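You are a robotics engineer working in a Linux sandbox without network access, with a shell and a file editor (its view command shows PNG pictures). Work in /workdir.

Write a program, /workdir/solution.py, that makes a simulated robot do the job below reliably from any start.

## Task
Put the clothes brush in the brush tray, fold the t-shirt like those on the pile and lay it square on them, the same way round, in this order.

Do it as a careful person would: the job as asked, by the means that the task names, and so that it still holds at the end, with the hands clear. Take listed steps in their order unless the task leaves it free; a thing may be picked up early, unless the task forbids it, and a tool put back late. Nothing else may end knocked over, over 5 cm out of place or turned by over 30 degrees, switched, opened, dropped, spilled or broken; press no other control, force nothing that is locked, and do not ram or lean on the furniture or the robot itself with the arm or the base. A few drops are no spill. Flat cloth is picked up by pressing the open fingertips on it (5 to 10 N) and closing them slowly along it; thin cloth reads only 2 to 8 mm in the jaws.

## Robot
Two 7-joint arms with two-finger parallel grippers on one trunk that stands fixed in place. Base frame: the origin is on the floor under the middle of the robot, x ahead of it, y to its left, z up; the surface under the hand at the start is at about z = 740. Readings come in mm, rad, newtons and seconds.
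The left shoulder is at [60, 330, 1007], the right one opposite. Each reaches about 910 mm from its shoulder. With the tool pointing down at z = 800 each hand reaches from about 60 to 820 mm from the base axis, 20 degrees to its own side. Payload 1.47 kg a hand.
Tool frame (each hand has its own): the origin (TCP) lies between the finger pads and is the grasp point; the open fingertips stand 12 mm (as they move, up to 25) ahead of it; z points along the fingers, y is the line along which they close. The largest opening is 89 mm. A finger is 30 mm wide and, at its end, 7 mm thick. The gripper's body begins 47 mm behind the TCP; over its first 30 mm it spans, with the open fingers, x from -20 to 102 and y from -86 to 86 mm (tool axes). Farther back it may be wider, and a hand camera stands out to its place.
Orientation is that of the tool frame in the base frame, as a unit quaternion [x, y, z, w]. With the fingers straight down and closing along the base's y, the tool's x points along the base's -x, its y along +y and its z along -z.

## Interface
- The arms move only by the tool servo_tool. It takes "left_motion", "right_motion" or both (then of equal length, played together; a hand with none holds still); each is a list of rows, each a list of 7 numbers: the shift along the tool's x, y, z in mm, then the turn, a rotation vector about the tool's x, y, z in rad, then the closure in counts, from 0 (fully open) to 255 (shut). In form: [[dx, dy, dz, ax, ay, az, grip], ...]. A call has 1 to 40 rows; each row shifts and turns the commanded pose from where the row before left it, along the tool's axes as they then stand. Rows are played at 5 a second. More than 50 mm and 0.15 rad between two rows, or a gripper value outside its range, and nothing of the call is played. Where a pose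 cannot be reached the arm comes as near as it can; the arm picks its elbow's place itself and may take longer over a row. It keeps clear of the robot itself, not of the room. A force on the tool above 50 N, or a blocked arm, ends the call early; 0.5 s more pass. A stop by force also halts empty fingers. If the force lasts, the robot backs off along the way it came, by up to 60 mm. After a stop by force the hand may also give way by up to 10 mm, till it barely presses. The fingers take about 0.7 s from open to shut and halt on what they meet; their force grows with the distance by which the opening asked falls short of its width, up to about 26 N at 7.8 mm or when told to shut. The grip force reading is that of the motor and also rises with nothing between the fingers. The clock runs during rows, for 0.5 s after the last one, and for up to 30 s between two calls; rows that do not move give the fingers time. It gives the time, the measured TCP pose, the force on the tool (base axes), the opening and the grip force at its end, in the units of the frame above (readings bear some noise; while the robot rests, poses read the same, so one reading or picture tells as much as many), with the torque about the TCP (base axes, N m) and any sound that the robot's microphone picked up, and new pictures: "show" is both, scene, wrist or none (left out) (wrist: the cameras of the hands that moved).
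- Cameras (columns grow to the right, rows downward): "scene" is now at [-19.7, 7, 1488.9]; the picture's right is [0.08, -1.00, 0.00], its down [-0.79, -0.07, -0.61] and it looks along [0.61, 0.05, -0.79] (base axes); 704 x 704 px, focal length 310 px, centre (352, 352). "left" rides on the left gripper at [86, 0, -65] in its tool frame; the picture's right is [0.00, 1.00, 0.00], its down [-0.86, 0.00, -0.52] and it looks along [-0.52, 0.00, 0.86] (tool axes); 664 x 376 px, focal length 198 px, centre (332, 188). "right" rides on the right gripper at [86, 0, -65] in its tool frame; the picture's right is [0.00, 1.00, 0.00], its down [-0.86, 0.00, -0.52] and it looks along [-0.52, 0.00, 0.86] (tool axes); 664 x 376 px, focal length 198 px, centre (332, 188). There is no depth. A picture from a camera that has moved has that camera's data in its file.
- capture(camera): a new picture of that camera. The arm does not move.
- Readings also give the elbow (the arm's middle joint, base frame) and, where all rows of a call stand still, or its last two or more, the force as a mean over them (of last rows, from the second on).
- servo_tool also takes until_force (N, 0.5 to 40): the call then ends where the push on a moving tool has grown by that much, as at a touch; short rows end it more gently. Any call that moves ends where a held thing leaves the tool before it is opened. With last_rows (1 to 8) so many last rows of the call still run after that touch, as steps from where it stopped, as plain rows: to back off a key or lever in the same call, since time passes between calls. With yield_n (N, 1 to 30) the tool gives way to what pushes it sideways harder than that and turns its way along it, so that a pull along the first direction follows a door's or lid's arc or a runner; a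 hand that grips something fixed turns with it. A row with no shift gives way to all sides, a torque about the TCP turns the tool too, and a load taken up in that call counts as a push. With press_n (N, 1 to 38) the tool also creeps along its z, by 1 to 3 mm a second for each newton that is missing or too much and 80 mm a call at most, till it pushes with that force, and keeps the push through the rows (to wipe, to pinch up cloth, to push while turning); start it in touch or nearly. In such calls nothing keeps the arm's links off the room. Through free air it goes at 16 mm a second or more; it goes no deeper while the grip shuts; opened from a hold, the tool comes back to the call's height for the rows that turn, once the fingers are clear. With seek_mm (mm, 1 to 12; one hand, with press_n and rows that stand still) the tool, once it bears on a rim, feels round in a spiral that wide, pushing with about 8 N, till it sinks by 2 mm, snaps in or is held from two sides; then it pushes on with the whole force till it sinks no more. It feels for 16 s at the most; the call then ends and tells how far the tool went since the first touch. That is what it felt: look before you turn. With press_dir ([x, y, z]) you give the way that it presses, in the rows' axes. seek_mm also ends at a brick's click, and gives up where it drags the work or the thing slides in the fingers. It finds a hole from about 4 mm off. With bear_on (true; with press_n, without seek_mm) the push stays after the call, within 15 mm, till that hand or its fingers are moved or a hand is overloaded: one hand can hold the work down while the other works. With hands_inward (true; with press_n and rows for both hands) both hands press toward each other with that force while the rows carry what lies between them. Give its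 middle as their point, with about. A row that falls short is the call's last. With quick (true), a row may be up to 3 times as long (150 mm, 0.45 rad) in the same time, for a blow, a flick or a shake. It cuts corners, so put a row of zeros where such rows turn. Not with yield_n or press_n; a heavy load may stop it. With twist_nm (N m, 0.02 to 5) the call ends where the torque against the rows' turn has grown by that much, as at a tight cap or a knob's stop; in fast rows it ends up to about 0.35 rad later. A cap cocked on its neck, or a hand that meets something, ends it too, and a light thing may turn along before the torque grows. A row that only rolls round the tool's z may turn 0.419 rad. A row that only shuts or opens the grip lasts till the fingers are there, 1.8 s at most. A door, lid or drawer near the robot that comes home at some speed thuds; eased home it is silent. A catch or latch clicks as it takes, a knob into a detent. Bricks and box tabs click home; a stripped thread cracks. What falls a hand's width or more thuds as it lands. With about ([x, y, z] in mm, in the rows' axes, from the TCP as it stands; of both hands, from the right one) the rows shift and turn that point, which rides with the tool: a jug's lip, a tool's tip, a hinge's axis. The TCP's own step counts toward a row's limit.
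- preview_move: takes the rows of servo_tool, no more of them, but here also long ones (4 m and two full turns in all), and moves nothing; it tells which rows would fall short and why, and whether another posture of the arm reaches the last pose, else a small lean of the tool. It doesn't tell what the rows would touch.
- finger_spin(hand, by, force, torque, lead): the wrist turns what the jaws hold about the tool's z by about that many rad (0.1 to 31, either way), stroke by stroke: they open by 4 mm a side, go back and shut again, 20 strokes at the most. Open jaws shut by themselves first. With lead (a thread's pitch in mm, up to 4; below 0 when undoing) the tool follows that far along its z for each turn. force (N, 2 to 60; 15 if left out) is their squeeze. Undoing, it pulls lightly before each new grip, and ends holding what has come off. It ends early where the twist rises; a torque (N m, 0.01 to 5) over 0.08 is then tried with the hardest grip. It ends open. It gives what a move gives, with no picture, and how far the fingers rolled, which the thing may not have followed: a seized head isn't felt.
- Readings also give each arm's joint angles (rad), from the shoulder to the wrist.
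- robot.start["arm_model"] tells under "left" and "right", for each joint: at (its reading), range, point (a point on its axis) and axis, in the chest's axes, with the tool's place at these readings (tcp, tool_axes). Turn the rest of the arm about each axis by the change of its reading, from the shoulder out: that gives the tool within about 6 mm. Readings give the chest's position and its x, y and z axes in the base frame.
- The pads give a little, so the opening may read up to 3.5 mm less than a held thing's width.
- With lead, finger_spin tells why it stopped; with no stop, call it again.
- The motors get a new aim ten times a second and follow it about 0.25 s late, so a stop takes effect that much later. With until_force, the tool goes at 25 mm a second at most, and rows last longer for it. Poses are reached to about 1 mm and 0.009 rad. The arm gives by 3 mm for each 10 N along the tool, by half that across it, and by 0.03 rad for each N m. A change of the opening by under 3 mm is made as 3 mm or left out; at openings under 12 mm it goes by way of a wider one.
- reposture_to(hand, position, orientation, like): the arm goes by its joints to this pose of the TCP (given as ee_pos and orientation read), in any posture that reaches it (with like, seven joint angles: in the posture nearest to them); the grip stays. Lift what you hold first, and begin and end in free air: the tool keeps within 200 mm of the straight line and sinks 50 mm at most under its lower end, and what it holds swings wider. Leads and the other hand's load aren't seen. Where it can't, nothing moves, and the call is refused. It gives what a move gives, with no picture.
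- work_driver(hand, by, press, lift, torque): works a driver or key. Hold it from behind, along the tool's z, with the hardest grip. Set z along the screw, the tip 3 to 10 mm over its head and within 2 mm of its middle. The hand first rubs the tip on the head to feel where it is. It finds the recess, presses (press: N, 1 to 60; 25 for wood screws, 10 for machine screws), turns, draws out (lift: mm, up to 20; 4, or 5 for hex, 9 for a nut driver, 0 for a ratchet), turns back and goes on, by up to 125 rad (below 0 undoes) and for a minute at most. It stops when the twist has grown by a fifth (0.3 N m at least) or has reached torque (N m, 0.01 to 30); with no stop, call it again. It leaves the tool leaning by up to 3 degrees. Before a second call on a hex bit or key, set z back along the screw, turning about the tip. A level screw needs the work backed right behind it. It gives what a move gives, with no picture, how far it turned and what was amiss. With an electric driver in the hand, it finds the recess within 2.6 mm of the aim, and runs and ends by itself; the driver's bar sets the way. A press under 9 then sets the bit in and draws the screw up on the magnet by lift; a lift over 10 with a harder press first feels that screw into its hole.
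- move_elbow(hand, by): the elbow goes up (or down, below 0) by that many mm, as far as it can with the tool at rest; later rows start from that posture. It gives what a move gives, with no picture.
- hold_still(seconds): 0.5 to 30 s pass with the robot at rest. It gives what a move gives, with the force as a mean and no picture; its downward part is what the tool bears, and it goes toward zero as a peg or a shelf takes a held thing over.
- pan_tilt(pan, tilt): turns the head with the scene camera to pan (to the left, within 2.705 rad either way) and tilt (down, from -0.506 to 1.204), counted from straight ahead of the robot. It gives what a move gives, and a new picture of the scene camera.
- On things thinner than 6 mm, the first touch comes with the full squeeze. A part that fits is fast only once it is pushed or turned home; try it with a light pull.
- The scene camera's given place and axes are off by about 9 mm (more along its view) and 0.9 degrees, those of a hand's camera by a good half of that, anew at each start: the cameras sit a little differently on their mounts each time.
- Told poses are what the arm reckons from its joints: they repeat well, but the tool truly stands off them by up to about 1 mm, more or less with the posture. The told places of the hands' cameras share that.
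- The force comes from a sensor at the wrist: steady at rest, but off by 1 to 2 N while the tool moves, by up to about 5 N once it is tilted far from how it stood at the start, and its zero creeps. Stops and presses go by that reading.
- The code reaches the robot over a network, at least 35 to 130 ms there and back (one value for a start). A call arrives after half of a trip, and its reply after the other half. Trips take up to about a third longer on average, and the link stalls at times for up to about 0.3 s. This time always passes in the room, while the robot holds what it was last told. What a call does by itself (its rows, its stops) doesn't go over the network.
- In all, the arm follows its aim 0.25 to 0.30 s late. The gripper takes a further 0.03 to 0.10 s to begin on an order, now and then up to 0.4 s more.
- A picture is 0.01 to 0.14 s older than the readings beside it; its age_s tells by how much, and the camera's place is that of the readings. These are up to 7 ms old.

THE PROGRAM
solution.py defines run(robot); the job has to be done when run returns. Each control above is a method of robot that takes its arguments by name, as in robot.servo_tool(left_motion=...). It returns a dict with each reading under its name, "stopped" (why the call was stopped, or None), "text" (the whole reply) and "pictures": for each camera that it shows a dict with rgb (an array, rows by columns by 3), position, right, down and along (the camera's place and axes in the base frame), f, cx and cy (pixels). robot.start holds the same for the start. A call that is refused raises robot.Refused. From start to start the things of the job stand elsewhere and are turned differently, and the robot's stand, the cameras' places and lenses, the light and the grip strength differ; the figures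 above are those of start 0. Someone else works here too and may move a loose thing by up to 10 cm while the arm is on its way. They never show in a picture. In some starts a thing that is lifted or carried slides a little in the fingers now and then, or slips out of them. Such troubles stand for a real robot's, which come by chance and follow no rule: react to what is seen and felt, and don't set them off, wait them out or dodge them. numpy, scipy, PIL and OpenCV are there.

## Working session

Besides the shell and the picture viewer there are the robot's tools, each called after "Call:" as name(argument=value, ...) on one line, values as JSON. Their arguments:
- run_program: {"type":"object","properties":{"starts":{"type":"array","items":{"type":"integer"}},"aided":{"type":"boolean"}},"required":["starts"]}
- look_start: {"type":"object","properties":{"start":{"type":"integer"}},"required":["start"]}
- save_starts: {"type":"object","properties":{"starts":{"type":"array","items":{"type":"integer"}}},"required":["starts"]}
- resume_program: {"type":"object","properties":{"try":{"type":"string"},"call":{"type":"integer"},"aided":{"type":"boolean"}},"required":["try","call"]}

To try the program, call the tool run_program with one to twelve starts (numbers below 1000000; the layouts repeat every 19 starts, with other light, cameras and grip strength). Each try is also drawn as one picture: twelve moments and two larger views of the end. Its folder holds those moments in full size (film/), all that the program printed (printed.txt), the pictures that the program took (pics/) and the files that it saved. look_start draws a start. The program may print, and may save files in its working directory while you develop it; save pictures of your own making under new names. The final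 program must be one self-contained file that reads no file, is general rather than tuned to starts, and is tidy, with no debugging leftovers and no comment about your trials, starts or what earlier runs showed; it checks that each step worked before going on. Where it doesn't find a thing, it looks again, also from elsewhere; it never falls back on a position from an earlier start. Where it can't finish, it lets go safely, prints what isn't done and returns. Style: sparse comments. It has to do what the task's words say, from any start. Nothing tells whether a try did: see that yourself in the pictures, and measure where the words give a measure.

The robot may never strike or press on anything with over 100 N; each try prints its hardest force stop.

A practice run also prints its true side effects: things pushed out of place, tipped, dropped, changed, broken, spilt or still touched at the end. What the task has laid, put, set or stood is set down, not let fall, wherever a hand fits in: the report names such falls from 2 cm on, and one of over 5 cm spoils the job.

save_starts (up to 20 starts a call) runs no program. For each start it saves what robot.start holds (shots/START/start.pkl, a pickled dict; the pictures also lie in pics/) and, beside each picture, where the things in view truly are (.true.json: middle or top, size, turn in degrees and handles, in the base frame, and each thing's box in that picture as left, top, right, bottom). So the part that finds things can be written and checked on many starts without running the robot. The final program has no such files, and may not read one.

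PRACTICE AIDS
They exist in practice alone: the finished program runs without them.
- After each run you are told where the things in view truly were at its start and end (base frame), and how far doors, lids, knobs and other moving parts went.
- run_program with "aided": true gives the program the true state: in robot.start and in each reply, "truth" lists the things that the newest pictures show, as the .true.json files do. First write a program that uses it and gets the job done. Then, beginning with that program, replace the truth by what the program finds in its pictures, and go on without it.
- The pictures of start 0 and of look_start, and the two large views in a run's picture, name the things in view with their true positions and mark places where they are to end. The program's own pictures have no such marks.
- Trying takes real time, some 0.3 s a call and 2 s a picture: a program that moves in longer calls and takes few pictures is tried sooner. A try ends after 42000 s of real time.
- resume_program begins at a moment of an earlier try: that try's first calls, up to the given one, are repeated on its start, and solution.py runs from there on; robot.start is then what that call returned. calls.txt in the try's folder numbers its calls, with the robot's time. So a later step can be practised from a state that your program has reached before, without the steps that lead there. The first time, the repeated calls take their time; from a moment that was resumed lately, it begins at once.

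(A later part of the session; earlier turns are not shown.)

```bash
cd /workdir; sed -n 330,900p dev/main.py
```

```text
        u, v = tray.length / 2 + margin, tray.width / 2 + margin
        end = [(u, k) for k in np.linspace(-40, 40, 9)]
        flanks = [[(k, s * v) for k in np.linspace(30, 80, 9)] for s in (1, -1)]
        return np.array([end, *flanks]) @ [unit(ahead), unit(ahead + 90)] + tray.centre
    fits = view.shows(view.grey | view.yellow, RIM, rim(-15)) & ~view.shows(view.grey, RIM, rim(8))
    return fits.mean(1).min() > 0.5


# ---------------------------------------------------------------- arms

class Arms:
    """Straight moves through waypoints (place, axes, opening); None keeps a value."""

    def __init__(self, robot):
        self.robot, self.state = robot, dict(robot.start)
        self.asked = {hand: self.width(hand) for hand in SIDE}

    def place(self, hand):
        return np.array(self.state[hand + '_ee_pos'], float)

    def axes(self, hand):
        return Rot.from_quat(self.state[hand + '_orientation']).as_matrix()

    def width(self, hand):
        return self.state[hand + '_grip_width']

    def holds(self, hand):
        return self.asked[hand] == SHUT and self.width(hand) > 1.2

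    def move(self, ways, step=45, rows=1, hold=0, **options):
        """Plays the hands' waypoints together and tells whether they all arrived."""
        ways = {hand: way if isinstance(way, list) else [way] for hand, way in ways.items()}
        now = {hand: (self.place(hand), self.axes(hand), self.asked[hand]) for hand in ways}
        motion = {hand: [] for hand in ways}
        for k in range(max(map(len, ways.values()))):
            goal = {hand: [old if new is None else new for old, new in zip(now[hand], (*way[k], None, None))]
                    for hand, way in ways.items()}
            shift = {hand: np.asarray(goal[hand][0], float) - now[hand][0] for hand in ways}
            turn = {hand: Rot.from_matrix(now[hand][1].T @ goal[hand][1]).as_rotvec() for hand in ways}
            count = max(rows, *(int(np.ceil(max(np.linalg.norm(shift[hand]) / step, np.linalg.norm(turn[hand]) / 0.13)))
                                for hand in ways))
            for hand in ways:
                for i in range(count):
                    axes = now[hand][1] @ Rot.from_rotvec(turn[hand] * i / count).as_matrix()
                    opening = now[hand][2] + (goal[hand][2] - now[hand][2]) * (i + 1) / count
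                    closure = np.clip(255 * (1 - opening / OPEN), 0, 255)
                    motion[hand].append([*axes.T @ shift[hand] / count, *turn[hand] / count, closure])
            now = {hand: (np.asarray(place, float), axes, opening) for hand, (place, axes, opening) in goal.items()}
        motion = {hand: np.array(m + [[0] * 6 + m[-1][6:]] * hold).tolist() for hand, m in motion.items()}
        self.asked.update({hand: now[hand][2] for hand in ways})
        for first in range(0, max(map(len, motion.values())), 40):
            self.state.update(self.robot.servo_tool(
                **{hand + '_motion': m[first:first + 40] for hand, m in motion.items()}, **options))
            if self.state['stopped'] or 'out of reach' in self.state['text']:
                return False
        return True

    def must(self, ways, **options):
        if not self.move(ways, **options):
            raise Stuck(self.state['stopped'] or 'a hand could not reach its place')

    def shift(self, hands, offset, **options):
        return self.move({hand: (self.place(hand) + offset,) for hand in hands}, **options)

    def rise(self, z):
        low = [hand for hand in SIDE if self.place(hand)[2] < z - 10]
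        if low:
            self.move({hand: ([*self.place(hand)[:2], z],) for hand in low})

    def home(self):
        """Brings both arms to an elbow-up posture."""
        for hand, side in SIDE.items():
            try:
                self.state.update(self.robot.reposture_to(
                    hand=hand, position=[400, 330 * side, 1000],
                    orientation=Rot.from_matrix(pointing()).as_quat().tolist(), like=[0, -0.4, 0, 2.2, 0, 1.3, 0]))
            except self.robot.Refused:
                self.move({hand: ([400, 330 * side, 1000], pointing())})

    def park(self):
        """Takes both hands out of the head camera's way."""
        self.rise(870)
        ways = {hand: ([330, 520 * side, 1000], pointing(30 * side), OPEN) for hand, side in SIDE.items()}
        if not self.move(ways):
            self.home()
            self.move(ways)

    def let_go(self):
        """Lowers what is held till it rests, then opens and withdraws."""
        holding = [hand for hand in SIDE if self.holds(hand)]
        if holding:
            self.move({hand: ([*self.place(hand)[:2], BRUSH_GRIP],) for hand in holding}, step=5, until_force=4)
            self.move({hand: (None, None, max(50, self.width(hand) + 20)) for hand in holding}, hold=2)
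        self.rise(900)
        self.park()


# ---------------------------------------------------------------- the job

class Job:
    def __init__(self, robot):
        self.robot, self.arms = robot, Arms(robot)
        self.mounts = {camera: np.zeros(6) for camera in MOUNT_SPREAD}
        self.tray = self.pile = self.pile_top = None
        self.pinched = {}

    def view(self, camera):
        return View(camera, self.robot.capture(camera=camera)['pictures'][camera], self.mounts)

    def look(self, stations):
        ways = {}
        for hand, (place, z, heading, lean) in stations.items():
            axes = pointing(heading, lean, heading)
            ways[hand] = (np.r_[place, z] - axes @ CAMERA_PLACE, axes, OPEN)
        self.arms.move(ways, hold=1)
        return [self.view(hand) for hand in stations]

    def search(self, finder, name):
        """Looks with the head camera, then from one lookout after another."""
        self.arms.park()
        found = finder(self.view('scene'))
        for stations in LOOKOUTS:
            found = found or next(filter(None, map(finder, self.look(stations))), None)
        if not found:
            raise Stuck(f'the {name} was not found')
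        return found

    def survey(self):
        views = [View(camera, picture, self.mounts) for camera, picture in self.robot.start['pictures'].items()]
        self.arms.home()
        for lookouts in (LOOKOUTS[:2], LOOKOUTS[2:], LOOKOUTS[:2]):
            for stations in lookouts:
                views += self.look(stations)
            self.arms.park()
            views.append(self.view('scene'))
            if calibrate(views, self.mounts):
                return
            views = views[-5:]
        raise Stuck('the cameras do not agree on where the shirt lies')

    # ---- brush

    def loose_brush(self):
        """The brush, or None if it lies in the tray."""
        self.tray, brush = self.search(find_tray, 'tray'), self.search(find_brush, 'brush')
        ends = np.array([brush.at(end * (brush.length / 2 - 8)) for end in (1, -1)])
        return None if self.tray.covers(ends, -4).all() else brush

    def stow_brush(self):
        doubted = None
        for _ in range(8):
            brush, tray = self.loose_brush(), self.tray
            if not brush:
                return
            hand = 'right' if from_shoulder('right', brush.centre)[0] < 790 and brush.centre[1] < 150 else 'left'
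            self.arms.park()
            if self.take_brush(hand, brush):
                if hand == 'left':
                    self.hand_brush_over(hand)
                elif not self.put_in_tray(tray, doubted is not None and tray.agrees(doubted)):
                    doubted = tray
            self.arms.move({hand: (None, None, 62)}, hold=1)
            self.arms.rise(900)
        raise Stuck('the brush would not stay in the fingers or in the tray')

    def take_brush(self, hand, brush):
        arms = self.arms
        heading = 0.6 * from_shoulder(hand, brush.centre)[1] + 15 * SIDE[hand]
        for height in (900, 830, 830, 830):
            heading = wrap(brush.yaw, heading, 180)
            axes = pointing(heading, *reach_lean(hand, brush.centre))
            arms.move({hand: ([*brush.centre, height], axes, OPEN)}, hold=1)
            before, brush = brush, find_brush(self.view(hand))
            if not brush:
                return False
            if height < 900 and brush.agrees(before):
                break
        else:
            return False
        axes = pointing(wrap(brush.yaw, heading, 180), *reach_lean(hand, brush.centre))
        arms.move({hand: ([*brush.centre, 815], axes, 75)})
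        arms.move({hand: ([*brush.centre, BRUSH_GRIP], axes)}, step=5, until_force=6)
        if arms.place(hand)[2] > BRUSH_GRIP + 12:
            return False
        arms.move({hand: (None, None, SHUT)})
        return 25 < arms.width(hand) < 52 and abs(self.brush_offset(hand, brush.length)) < 30

    def brush_offset(self, hand, length=140):
        """How far the held brush's middle is ahead of the fingers, judged by the end below the camera."""
        view, place = self.view(hand), self.arms.place(hand)
        steps = np.arange(20, 120)
        line = place + steps[:, None] * unit(bearing(self.arms.axes(hand)[:, 0])) @ np.eye(2, 3)
        return 20 + view.shows(view.yellow, place[2] - 6, line[:, :2]).sum() - length / 2

    def carry_brush(self, hand, point, axes, clearance):
        """Keeps the brush low, so that a slip is only a short drop."""
        z = BRUSH_GRIP + clearance
        self.arms.move({hand: [([*self.arms.place(hand)[:2], z],), ([*point, z], axes)]}, step=25, hold=1)
        return self.arms.width(hand) > 20 and np.linalg.norm(self.arms.place(hand)[:2] - point) < 6

    def set_brush_down(self, hand):
        if self.arms.width(hand) > 20:
            self.arms.move({hand: ([*self.arms.place(hand)[:2], BRUSH_GRIP - 8],)}, step=4, until_force=3)

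    def hand_brush_over(self, hand, clearance=24):
        """Sets the brush down where both hands reach it."""
        self.carry_brush(hand, HANDOVER, pointing(), clearance)
        self.set_brush_down(hand)

    def put_in_tray(self, tray, trusted):
        """Tells False if the tray was no longer in its place."""
        heading = wrap(tray.yaw, -90, 180)
        axes = pointing(heading, *reach_lean('right', tray.centre))
        if self.carry_brush('right', tray.centre + 18 * unit(heading), axes, 44):
            if not (trusted or tray_below(self.view('right'), tray, heading)):
                self.hand_brush_over('right', 44)
                return False
            offset = np.clip(self.brush_offset('right'), -30, 30)
            self.carry_brush('right', tray.centre - offset * unit(heading), axes, 44)
        self.set_brush_down('right')
        return True

    # ---- measuring cloth

    def measure_pile(self):
        for offset in (0, 40, -40):
            rough = self.search(find_pile, 'pile')
            self.arms.park()
            scene = self.view('scene')
            above, = self.look({'right': (rough.centre + [0, offset - 20], 1180, -90, 15)})
            pile = find_pile(above)
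            if pile:
                other = scene if find_pile(scene) else self.look({'right': (pile.centre + [0, 120], 1180, -90, 25)})[0]
                if find_pile(other):
                    self.pile_top = print_height([above, other])
                    self.pile = find_pile(above, self.pile_top - 5) or pile
                    if abs(self.pile.yaw) > 25:
                        raise Stuck('the pile lies a way round that the arms cannot match')
                    return
        raise Stuck('the pile could not be measured')

    def shirt_in(self, view, z):
        found = parts(view.shows(view.blue, z) & ~self.pile.covers(GRID, 15), 50000)
        return GRID[found[0]] if found else None

    def shirt(self, z=CLOTH):
        def finder(view):
            points = self.shirt_in(view, z)
            return None if points is None else Box(points)
        return self.search(finder, 'shirt').points

    # ---- handling cloth

    def pinch(self, spots, z, force=6, level=False):
        """Takes cloth edges, the inner finger pressing on the cloth and staying put.

        Gives the points that are held, or None if an edge is no longer where it was.
        """
        arms, held = self.arms, {}

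        def stand(hand, offset, height):
            edge, outward, axes, depth, opening = spots[hand]
            return tcp_for([*edge + outward * (offset + opening / 2 - depth), z + height], axes, opening), axes, opening

        for attempt, least in enumerate((2.6, 2.6, 1.2)):
            todo = {hand: spot for hand, spot in spots.items() if hand not in held}
            for hand in todo:
                arms.must({hand: stand(hand, 0, 45)}, hold=1)
            offsets = [edge_offset(self.view(hand), spot.edge, spot.outward, z + 2) for hand, spot in todo.items()]
            if None in offsets:
                break
            offsets = dict(zip(todo, np.full(len(todo), np.mean(offsets)) if level else offsets))
            arms.must({hand: [stand(hand, offsets[hand], height) for height in (30, -0.5)] for hand in todo}, step=15)
            arms.move({hand: (arms.place(hand) - np.r_[spot.outward, 0] * (spot.opening / 2 - 3), None, SHUT)
                       for hand, spot in todo.items()}, rows=6, hold=3, press_n=force + 1.5 * attempt)
            for hand, spot in todo.items():
                if least < arms.width(hand) < 16:
                    held[hand] = spot.edge + spot.outward * (offsets[hand] - spot.depth)
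                else:
                    self.release({hand: (spot.outward, -4)}, spot.opening, dip=-2)
            if len(held) == len(spots):
                self.pinched = {hand: (arms.place(hand), spot) for hand, spot in spots.items()}
                return held
        if held:
            self.release({hand: (spots[hand].outward, 0) for hand in held})
        return None

    def carry(self, ways, **options):
        """Moves pinched cloth; if a hand loses it, the other one lays it back where it was taken."""
        arms = self.arms
        arrived = arms.move(ways, **options)
        if not all(arms.holds(hand) for hand in ways):
            arms.must({hand: [(place + [0, 0, 40], spot.axes), (place + [0, 0, 4],)]
                       for hand, (place, spot) in self.pinched.items()}, step=30)
            self.release({hand: (spot.outward, 35) for hand, (_, spot) in self.pinched.items()})
            raise Slipped
        if not arrived:
            raise Stuck(arms.state['stopped'] or 'the shirt could not be carried to its place')

    def release(self, strokes, opening=45, dip=2):
        """Opens, strokes (direction, length) the pinched edge flat with one finger, backs off it and lifts."""
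        arms, ways = self.arms, {}
        for hand, (direction, length) in strokes.items():
            out = np.r_[direction, 0]
            start = arms.place(hand) + out * (opening / 2 - 4)
            ways[hand] = [(start - [0, 0, dip], None, opening), (start + out * (length + 4),),
                          (start + out * max(0, length - 8) + [0, 0, 18],)]
        arms.move(ways, rows=3)
        if not arms.shift(strokes, [0, 0, 60]):
            for hand, (direction, _) in strokes.items():
                arms.shift([hand], np.r_[-30 * direction, 50])

    # ---- folding

    def fold_sides(self):
        points = self.shirt()
        right, left = OpenSide(points, -1), OpenSide(points, 1)
        if not (right.has_sleeve and left.has_sleeve and abs(right.yaw) < 20):
            raise Stuck('the shirt does not lie flat with its hem toward the robot')
        half = (right.corner - left.corner) @ right.out / 2
        # The first fold also draws the shirt toward the middle, where both hands reach its other side.
        middle = max(20, self.pile.points[:, 1].max() + 178)
        for side in (-1, 1):
            for _ in range(3):
                marks = OpenSide(points, side)
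                if not marks.has_sleeve:
                    break
                with suppress(Slipped):
                    self.fold_side(marks, side, half, min(0, middle - marks.corner[1] - half) if side < 0 else 0)
                points = self.shirt()
            if OpenSide(points, side).has_sleeve:
                raise Stuck('a side of the shirt could not be folded in')

    def fold_side(self, marks, side, half, drift):
        arms = self.arms
        far, near = ('left', 'right') if side > 0 else ('right', 'left')
        slant = wrap(bearing(marks.cuff_out) - bearing(marks.out))
        free = [point for point in marks.cuffs if not self.tray.covers(point + 20 * marks.cuff_out, 28)]
        cuff = free[0] if free else marks.cuffs[-1]
        # On the left the near hand leans back, out from under the other arm.
        back = 10 * (side > 0)
        arms.home()
        arms.must({far: ([450, 330 * side, 950], pointing()), near: ([400, -250 * side, 950], pointing())})
        spots = {far: Spot(cuff, marks.cuff_out, pointing(marks.yaw + slant, 12, marks.yaw + slant), 42, 52),
                 near: Spot(marks.corner + 35 * marks.along, marks.out, pointing(marks.yaw, -back, marks.yaw), 32, 60)}
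        held = self.pinch(spots, CLOTH)
        if not held:
            return
        # The fold tapers toward the hem, so that the lower half will hide behind the upper one.
        at_shoulder, taper = self.pile.width / 2 + 5, 9
        start = marks.corner + marks.out * (at_shoulder - taper - half)
        out = unit(bearing(marks.out) + side * np.degrees(taper / marks.length))
        drag, angles = np.array([0, drift]), np.linspace(0, np.pi, 11)[1:]
        if drift < -5:
            self.carry({hand: [(tcp_for([*held[hand] + 5 * out, CLOTH + 50], arms.axes(hand)),),
                               (tcp_for([*held[hand] + drag - 20 * out, CLOTH + 70], arms.axes(hand)),)]
                        for hand in held}, step=30)
            angles = angles[3:]
        ways = {hand: [] for hand in held}
        for angle in angles:
            sin, cos, done = np.sin(angle), np.cos(angle), angle / np.pi
            for hand in held:
                radius = (held[hand] - start) @ out
                z = CLOTH + (1.02 * radius - 14) * (0.55 * sin + 0.45 * (1 - abs(cos))) + 14 * done
                axes = pointing(marks.yaw, -back * (1 - done), marks.yaw)
                if hand == far:
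                    heading = marks.yaw + slant * cos
                    axes = pointing(heading, 12 + 15 * sin + 18 * done * (side < 0), heading)
                    z += 2 * done * (side > 0)
                ways[hand].append((tcp_for([*held[hand] + drag - out * radius * (1 - cos), z], axes), axes))
        self.carry(ways)
        self.release({far: (marks.cuff_out - 2 * (marks.cuff_out @ out) * out, 57), near: (-out, 35)})
        arms.move({near: (arms.place(near) + [30, -250 * side, 30],), far: (arms.place(far) + [-60, 40 * side, 60],)})

    def fold_hem(self):
        for _ in range(3):
            strip = garment_box(self.shirt(CLOTH + 3), 0)
            if strip.length < 1.5 * self.pile.length:
                break
            if abs(strip.width - self.pile.width) > 60:
                raise Stuck('the shirt is not folded to the width of the pile')
            with suppress(Slipped):
                self.bring_hem_up(strip)
        package = garment_box(self.shirt(CLOTH + 8), 0)
        if abs(package.length - self.pile.length) > 60:
            raise Stuck('the shirt is not folded to the length of the pile')
        return package

    def bring_hem_up(self, strip):
        # The tilt lets the outer finger reach the table while the inner one stands on four layers.
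        arms, depth, inset, tilt = self.arms, 32, 46, 4.7
        hem, neck = strip.ends(0)
        right, left = strip.sides([hem + 40, hem + 60]).mean(1)
        offsets = {'left': left - inset, 'right': right + inset}
        arms.must({hand: ([330, strip.centre[1] + 200 * side, 950], pointing(80 * side))
                   for hand, side in SIDE.items()})
        held = self.pinch({hand: Spot(strip.at(hem, offsets[hand]), -strip.along,
                                      pointing(strip.yaw + 90 * side, tilt, strip.yaw), depth, 48)
                           for hand, side in SIDE.items()}, CLOTH + 3, level=True)
        if not held:
            return
        # Lifting the hem draws the collar end within reach.
        taut = {hand: held[hand] + 10 * strip.along + 2 * side * strip.left for hand, side in SIDE.items()}
        self.carry({hand: (tcp_for([*taut[hand], CLOTH + 320], arms.axes(hand)),) for hand in SIDE}, step=35, hold=1)
        gap = np.clip(2 * (self.pile.length - 9) - (neck - hem), 15, 80)
        end = self.collar_end(strip, hem) - strip.along * (gap + depth)
        radius, half = (neck - hem - gap) / 2 - depth, (left - right) / 2 - inset + 2
        ways = {hand: [] for hand in SIDE}
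        for angle in np.linspace(np.pi / 2, np.pi, 6):
            z = CLOTH + 0.95 * radius * (0.45 * np.sin(angle) + 0.55 * (1 + np.cos(angle))) + 22 * angle / np.pi
            for hand, side in SIDE.items():
                point = end - strip.along * radius * (1 + np.cos(angle)) + strip.left * side * half
                ways[hand].append((tcp_for([*point, z], arms.axes(hand)),))
        self.carry(ways, step=40)
        self.release({hand: (strip.along, 40) for hand in SIDE})

    def collar_end(self, strip, hem):
        """The middle of the neckline, seen while the hem is held up."""
        u, v = strip.local(GRID)
        beyond = (u > hem + 300) & (abs(v) < strip.width / 2 + 30)
        for camera in ('left', 'right', 'scene'):
            view = self.view(camera)
            found = parts(view.shows(view.blue, CLOTH + 3) & beyond, 15000)
            if found:
                end = Box(GRID[found[0]], strip.yaw)
                right, left = end.sides(end.length / 2 - np.array([60, 75, 90])).mean(1)
                if abs(left - right - strip.width) < 40:
                    return end.at(end.ends((left + right) / 2)[1], (left + right) / 2)
        raise Stuck('the collar was not seen')

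    # ---- onto the pile

    def turn_package(self, package):
        """Slides the folded shirt round under the fingertips, so that its fold faces away from the robot."""
        arms, opening, angle = self.arms, 60, 150 - package.yaw
        goal = np.array([440, max(80, self.pile.points[:, 1].max() + 260)])
        spots = {'left': (75, 45, -90), 'right': (-135, -45, -70)}
        lean = reach_lean('left', package.at(75, 45))[0]

        def stand(hand, done, z):
            u, v, heading = spots[hand]
            yaw = package.yaw + angle * done
            point = package.centre + (goal - package.centre) * min(1, 2.5 * done) + u * unit(yaw) + v * unit(yaw + 90)
            axes = pointing(yaw + heading, lean * max(0, 1 - 3 * done) * (hand == 'left'))
            return tcp_for([*point, z + abs(axes[2, 1]) * opening / 2], axes, opening), axes, opening

        arms.must({hand: stand(hand, 0, TABLE + 70) for hand in SIDE})
        arms.must({hand: stand(hand, 0, TABLE + 10) for hand in SIDE}, step=18)
        arms.move({hand: (None,) for hand in SIDE}, rows=3, press_n=4)
        z = {hand: arms.place(hand)[2] - stand(hand, 0, 0)[0][2] for hand in SIDE}
        arms.move({hand: [stand(hand, k / 23, z[hand]) for k in range(1, 24)] for hand in SIDE}, press_n=4)
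        arms.shift(SIDE, [0, 0, 90])

    def measure_package(self):
        package = garment_box(self.shirt(CLOTH + 12), 150)
        above, = self.look({'right': (package.at(-70), 1150, package.yaw - 180, 15)})
        points = self.shirt_in(above, CLOTH + 12)
        package = package if points is None else garment_box(points, package.yaw)
        if abs(package.yaw - 150) > 25 or abs(package.length - self.pile.length) > 60:
            raise Stuck('the folded shirt did not turn as one piece')
        return package

    def take_package(self):
        for _ in range(3):
            package = self.measure_package()
            outward, half = package.yaw - 180, package.width / 2 - FOLD_INSET
            fold = np.mean([package.ends(side * half)[0] for side in (1, -1)])
            self.arms.must({'left': ([*package.at(fold, -half - 70), 900], pointing(outward - 80)),
                            'right': ([*package.at(fold, half + 50), 900], pointing(outward - 80))})
            held = self.pinch({hand: Spot(package.at(fold, -side * half), -package.along, across_edge(outward),
                                          FOLD_DEPTH, FOLD_DEPTH + 17)
                               for hand, side in SIDE.items()}, CLOTH + 6, force=7, level=True)
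            if held:
                return package, (held['left'] + held['right']) / 2, half
        raise Stuck('the folded shirt could not be picked up')

    def lay_on_pile(self, package, grip, half):
        """Hangs the shirt by its fold, lands the collar on the pile's and lays the rest toward the robot, front up."""
        pile, outward = self.pile, package.yaw - 180
        hang = package.length - FOLD_DEPTH + 26
        high, low = self.pile_top + hang + 13, self.pile_top + 39
        landing, last = pile.at(package.length / 2 - 10), pile.at(FOLD_DEPTH - 3 - package.length / 2)
        stretch = np.clip((from_shoulder('left', landing + half * pile.left)[0] - 620) / 180, 0.3, 1)
        # The left hand leads a little, which keeps the collar on the pile's middle line.
        lead = 10

        def ways(stations):
            result = {hand: [] for hand in SIDE}
            for point, z, yaw, far, near in stations:
                axes = {'left': across_edge(yaw, 50 * stretch * far - 10 * near, -25 * stretch * far),
                        'right': across_edge(yaw, 25 * stretch * far - 20 * near)}
                for hand, side in SIDE.items():
                    tip = np.r_[point + side * half * unit(yaw + 90), z]
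                    tip += side * lead / 2 * np.r_[-near * pile.along, far]
                    result[hand].append((tip + [0, 0, 10] - 15 * axes[hand][:, 2], axes[hand]))
            return result

        raised = grip + package.along * hang / 2
        self.carry(ways([(grip + package.along * hang / 4, CLOTH + 0.45 * hang, outward, 0, 0),
                         (raised, CLOTH + 0.9 * hang, outward, 0, 0), (raised, high, outward, 0, 0)]), step=35)
        self.carry(ways([(raised + (landing - raised) * f, high, outward + (pile.yaw - outward) * f, f, 0)
                         for f in (1 - np.cos(np.linspace(0, np.pi, 25)[1:])) / 2]), hold=3)
        self.carry(ways([(last + (landing - last) * f, low + (high - low) * f ** 1.15, pile.yaw, f, 1 - f)
                         for f in np.linspace(1, 0, 15)[1:]]))
        self.release({hand: (-pile.along, FOLD_DEPTH - 15) for hand in SIDE}, opening=30, dip=0)
        self.arms.move({'left': (self.arms.place('left') + [120, 150, 100],),
                        'right': (self.arms.place('right') + [120, 0, 100],)})
        self.arms.move({'left': ([400, 330, 1000], pointing()), 'right': ([420, -400, 1000], pointing(-60))})

    def check_pile(self):
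        self.arms.home()
        above, = self.look({'right': (self.pile.centre + [0, -20], 1180, -90, 15)})
        laid = find_pile(above, self.pile_top + 28)
        self.arms.park()
        if not laid or abs(wrap(laid.yaw - self.pile.yaw)) > 8:
            raise Stuck('the shirt does not lie square on the pile with its front up')
        u, v = self.pile.local(laid.points)
        beyond = np.r_[np.array([u.max(), -u.min()]) - self.pile.length / 2,
                       np.array([v.max(), -v.min()]) - self.pile.width / 2]
        print('Edges beyond those of the pile (collar, fold, left, right): %.0f, %.0f, %.0f, %.0f mm' % tuple(beyond))
        if np.abs(beyond).max() > 25:
            raise Stuck('the shirt lies off the edges of the pile')

    def fold_shirt(self):
        self.measure_pile()
        self.fold_sides()
        self.turn_package(self.fold_hem())

    def stack_shirt(self):
        for _ in range(3):
            self.measure_pile()
            self.arms.home()
            with suppress(Slipped):
                self.lay_on_pile(*self.take_package())
                self.check_pile()
                return
        raise Stuck('the folded shirt kept slipping out of the fingers')


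def run(robot):
    job = Job(robot)
    steps = [('find the things', job.survey), ('put the brush in the tray', job.stow_brush),
             ('fold the shirt', job.fold_shirt), ('lay the shirt on the pile', job.stack_shirt),
             ('see that the brush is still in the tray', job.stow_brush)]
    for k, (_, step) in enumerate(steps):
        try:
            step()
        except (Stuck, robot.Refused) as trouble:
            print(f'Stopped: {trouble}. Not done: {", ".join(name for name, _ in steps[k:])}.')
            job.arms.let_go()
            return
    print('Done: the brush is in the tray and the folded shirt lies on the pile.')
```

```bash
cd /workdir/dev; cat t2.py; echo ------; cat b1.py; echo ------; cat b2.py; echo -----; cat final.py; ls ../runs | tail -30
```

```text
import sys,glob
sys.path.insert(0,'/workdir'); sys.path.insert(0,'/workdir/dev')
from tools import load,save
from main import *
def mounts(d):
    M={k:np.zeros(6) for k in MOUNT_SPREAD}
    fs=sorted(glob.glob(d+'/pics/*.png'))[:8]; ok=calibrate([View(f[:-4].split('_')[-1],load(f[:-4]),M) for f in fs],M); assert ok
    return M
def classes(v):
    im=np.zeros(v.blue.shape+(3,),'u1'); im[v.blue]=(0,0,255); im[v.wood]=(120,70,20); im[v.yellow]=(255,255,0); im[v.grey]=128; return im
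if __name__=='__main__':
    d='/workdir/runs/010_start2'; M=mounts(d); ims=[]
    fs=sorted(glob.glob(d+'/pics/*.png')); fs=[[f for f in fs if 'scene' in f][-1]]+[f for f in fs if 'right' in f][-4:-2]
    for f in fs:
        c=load(f[:-4]); v=View(f[:-4].split('_')[-1],c,M)
        print([(b.centre.round(),round(b.length),round(b.width),round(b.fill,2)) for b in v.footprints(v.grey|v.yellow,740,764)])
        ims.append(np.vstack([x[150:526,20:684] if 'scene' in f else x for x in(c['rgb'],classes(v))]))
    save(np.hstack(ims),'m')
------
from t2 import *
d='/workdir/runs/019_start201'; M=mounts(d); ims=[]
for f in sorted(glob.glob(d+'/pics/*.png'))[8:24]:
    cam=f[:-4].split('_')[-1]; c=load(f[:-4]); v=View(cam,c,M)
    print(f[-14:],np.round(c['position']),[(b.centre.round().tolist(),round(b.yaw),round(b.length),round(b.width),round(b.fill,2)) for b in v.footprints(v.yellow,761,771)], bool(find_brush(v)))
    if cam=='left' and len(ims)<4: ims.append(np.hstack([c['rgb'],classes(v)]))
save(np.vstack(ims),'m')
------
from t2 import *
from multiprocessing import Pool
def one(d):
    try: M=mounts(d)
    except Exception as e: return d,[]
    out=[]
    for f in sorted(glob.glob(d+'/pics/*.png'))[8:(60 if '201' in d else 26)]:
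        cam=f[:-4].split('_')[-1]; c=load(f[:-4])
        if cam=='scene' or not 880<c['position'][2]<1000: continue
        v=View(cam,c,M); bs=[b for b in v.footprints(v.yellow,761,771) if b.length>80 and b.width<60]
        if not bs: continue
        b=bs[0]; r,g,bl=np.moveaxis(cv2.GaussianBlur(c['rgb'].astype('f4'),(0,0),0.7),2,0)
        y=(2*g-r-bl)/(r+g+bl+30); w=ndimage.binary_erosion(v.wood,iterations=4)&v.shows(np.ones(1)[None].repeat(376,0).repeat(664,1),740,np.zeros((1,1,2)))[0,0]|ndimage.binary_erosion(v.wood,iterations=4)
        w&=(r>70)
        a=b.along*np.sign((v.pose()[0][:2]-b.centre)@b.along); end=b.centre+a*b.length/2
        pts=end-np.arange(8,130)[:,None]*a; yy=v.sample(y,v.to_pixels(pts,771))
        out.append((f[-14:],round(b.length),*np.round(np.percentile(y[w],[1,50,99,99.9]),3),round(float(yy.min()),3),round(float(np.median(yy)),3)))
    return d,out
if __name__=='__main__':
    for d,out in Pool(8).map(one,sorted(glob.glob('/workdir/runs/01[2-9]_start*'))):
        if out:
            o=min(out,key=lambda o:o[6]-o[3]); print(d[14:],'len',min(x[1] for x in out),max(x[1] for x in out),'wood med %.3f'%o[3],'+99 %.3f +99.9 %.3f'%(max(x[4]-x[3] for x in out),max(x[5]-x[3] for x in out)),'brush min %+.3f med %+.3f'%(o[6]-o[3],o[7]-o[3]),o[0])
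-----
import sys,glob,os
sys.path.insert(0,'/workdir'); sys.path.insert(0,'/workdir/dev')
from t2 import *
def rect(v,rgb,c,yaw,z,L=480,W=400,s=1.0):
    u=np.arange(L/2,-L/2,-s); w=np.arange(W/2,-W/2,-s)
    P=c+u[:,None,None]*unit(yaw)+w[None,:,None]*unit(yaw+90)
    px=v.to_pixels(P,z).astype('f4')
    return cv2.remap(rgb,px[...,0],px[...,1],cv2.INTER_CUBIC)
if __name__=='__main__':
    run=sys.argv[1]; tiles=[]
    for s in sys.argv[2:]:
        d=f'/workdir/runs/{run}_start{s}'; M=mounts(d)
        fs=sorted(glob.glob(d+'/pics/*right.png'))[1:]
        cands=[f for f in fs if load(f[:-4])['position'][2]>1170 and load(f[:-4])['position'][1]<-200]
        c0,c1=load(cands[0][:-4]),load(cands[-1][:-4])
        v0,v1=View('right',c0,M),View('right',c1,M)
        p=find_pile(v0,766)
        im=rect(v1,c1['rgb'],p.centre,p.yaw,float(os.environ.get('z',790)))
        for m,col in((0,(255,0,0)),(15,(255,255,0))):
            cv2.rectangle(im,(int(200-p.width/2-m),int(240-p.length/2-m)),(int(200+p.width/2+m),int(240+p.length/2+m)),col,1)
        cv2.putText(im,f'{s} {p.length:.0f}x{p.width:.0f} {p.centre.round()}',(5,15),0,.5,(255,255,255),1)
        tiles.append(im)
    n=4
    while len(tiles)%n: tiles.append(tiles[0]*0)
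    save(np.vstack([np.hstack(tiles[i:i+n]) for i in range(0,len(tiles),n)]),'m')
016_start106
016_start107
016_start108
016_start109
016_start110
016_start111
018_start112
018_start113
018_start114
018_start115
018_start116
018_start117
018_start118
018_start119
018_start120
018_start121
018_start124
018_start128
019_start200
019_start201
019_start202
019_start203
019_start204
019_start205
019_start206
019_start207
019_start208
019_start209
019_start210
019_start211
```

```bash
cd /workdir/dev; time z=797 python final.py 019 200 202 203 204 205 206 207 208 209 210 211; cp ../view/m.png ../view/final019.png; time python b1.py
```

```text
/014_scene.png [ -32.    9. 1476.] [([537.0, 537.0], 59, 145, 48, np.float64(0.84)), ([345.0, -420.0], 37, 66, 61, np.float64(0.56))] True
/016_scene.png [ -32.    9. 1476.] [([538.0, 538.0], 59, 146, 48, np.float64(0.86)), ([345.0, -421.0], 37, 67, 59, np.float64(0.57))] True
s/019_left.png [584. 610. 966.] [([542.0, 541.0], 59, 139, 44, np.float64(0.9))] True
s/021_left.png [586. 616. 895.] [([548.0, 552.0], 59, 115, 43, np.float64(0.88))] True
s/024_left.png [593. 626. 894.] [([550.0, 554.0], 59, 109, 42, np.float64(0.84))] False
/029_scene.png [ -32.    9. 1476.] [([537.0, 538.0], 60, 146, 48, np.float64(0.84)), ([347.0, -419.0], 34, 69, 61, np.float64(0.53))] True
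/031_scene.png [ -32.    9. 1476.] [([538.0, 538.0], 59, 146, 48, np.float64(0.85)), ([346.0, -421.0], 37, 66, 59, np.float64(0.57))] True
s/034_left.png [583. 610. 965.] [([542.0, 543.0], 58, 137, 44, np.float64(0.92))] True
s/036_left.png [588. 616. 894.] [([548.0, 552.0], 59, 115, 42, np.float64(0.88))] True
s/039_left.png [593. 625. 896.] [([550.0, 556.0], 59, 106, 43, np.float64(0.86))] False
/043_scene.png [ -32.    9. 1476.] [([538.0, 538.0], 59, 146, 48, np.float64(0.85)), ([345.0, -420.0], 37, 66, 61, np.float64(0.56))] True
/045_scene.png [ -32.    9. 1476.] [([538.0, 537.0], 59, 145, 48, np.float64(0.86)), ([345.0, -420.0], 37, 66, 61, np.float64(0.56))] True
s/048_left.png [583. 612. 967.] [([542.0, 542.0], 59, 138, 44, np.float64(0.91))] True
s/050_left.png [585. 615. 896.] [([547.0, 550.0], 59, 119, 43, np.float64(0.85))] True
s/053_left.png [592. 624. 895.] [([550.0, 555.0], 58, 109, 43, np.float64(0.85))] False
/058_scene.png [ -32.    9. 1476.] [([538.0, 538.0], 60, 146, 48, np.float64(0.85)), ([346.0, -419.0], 34, 66, 61, np.float64(0.56))] True
real	0m14.719s
user	0m19.640s
sys	0m0.360s

real	0m4.931s
user	0m5.370s
sys	0m0.321s
```

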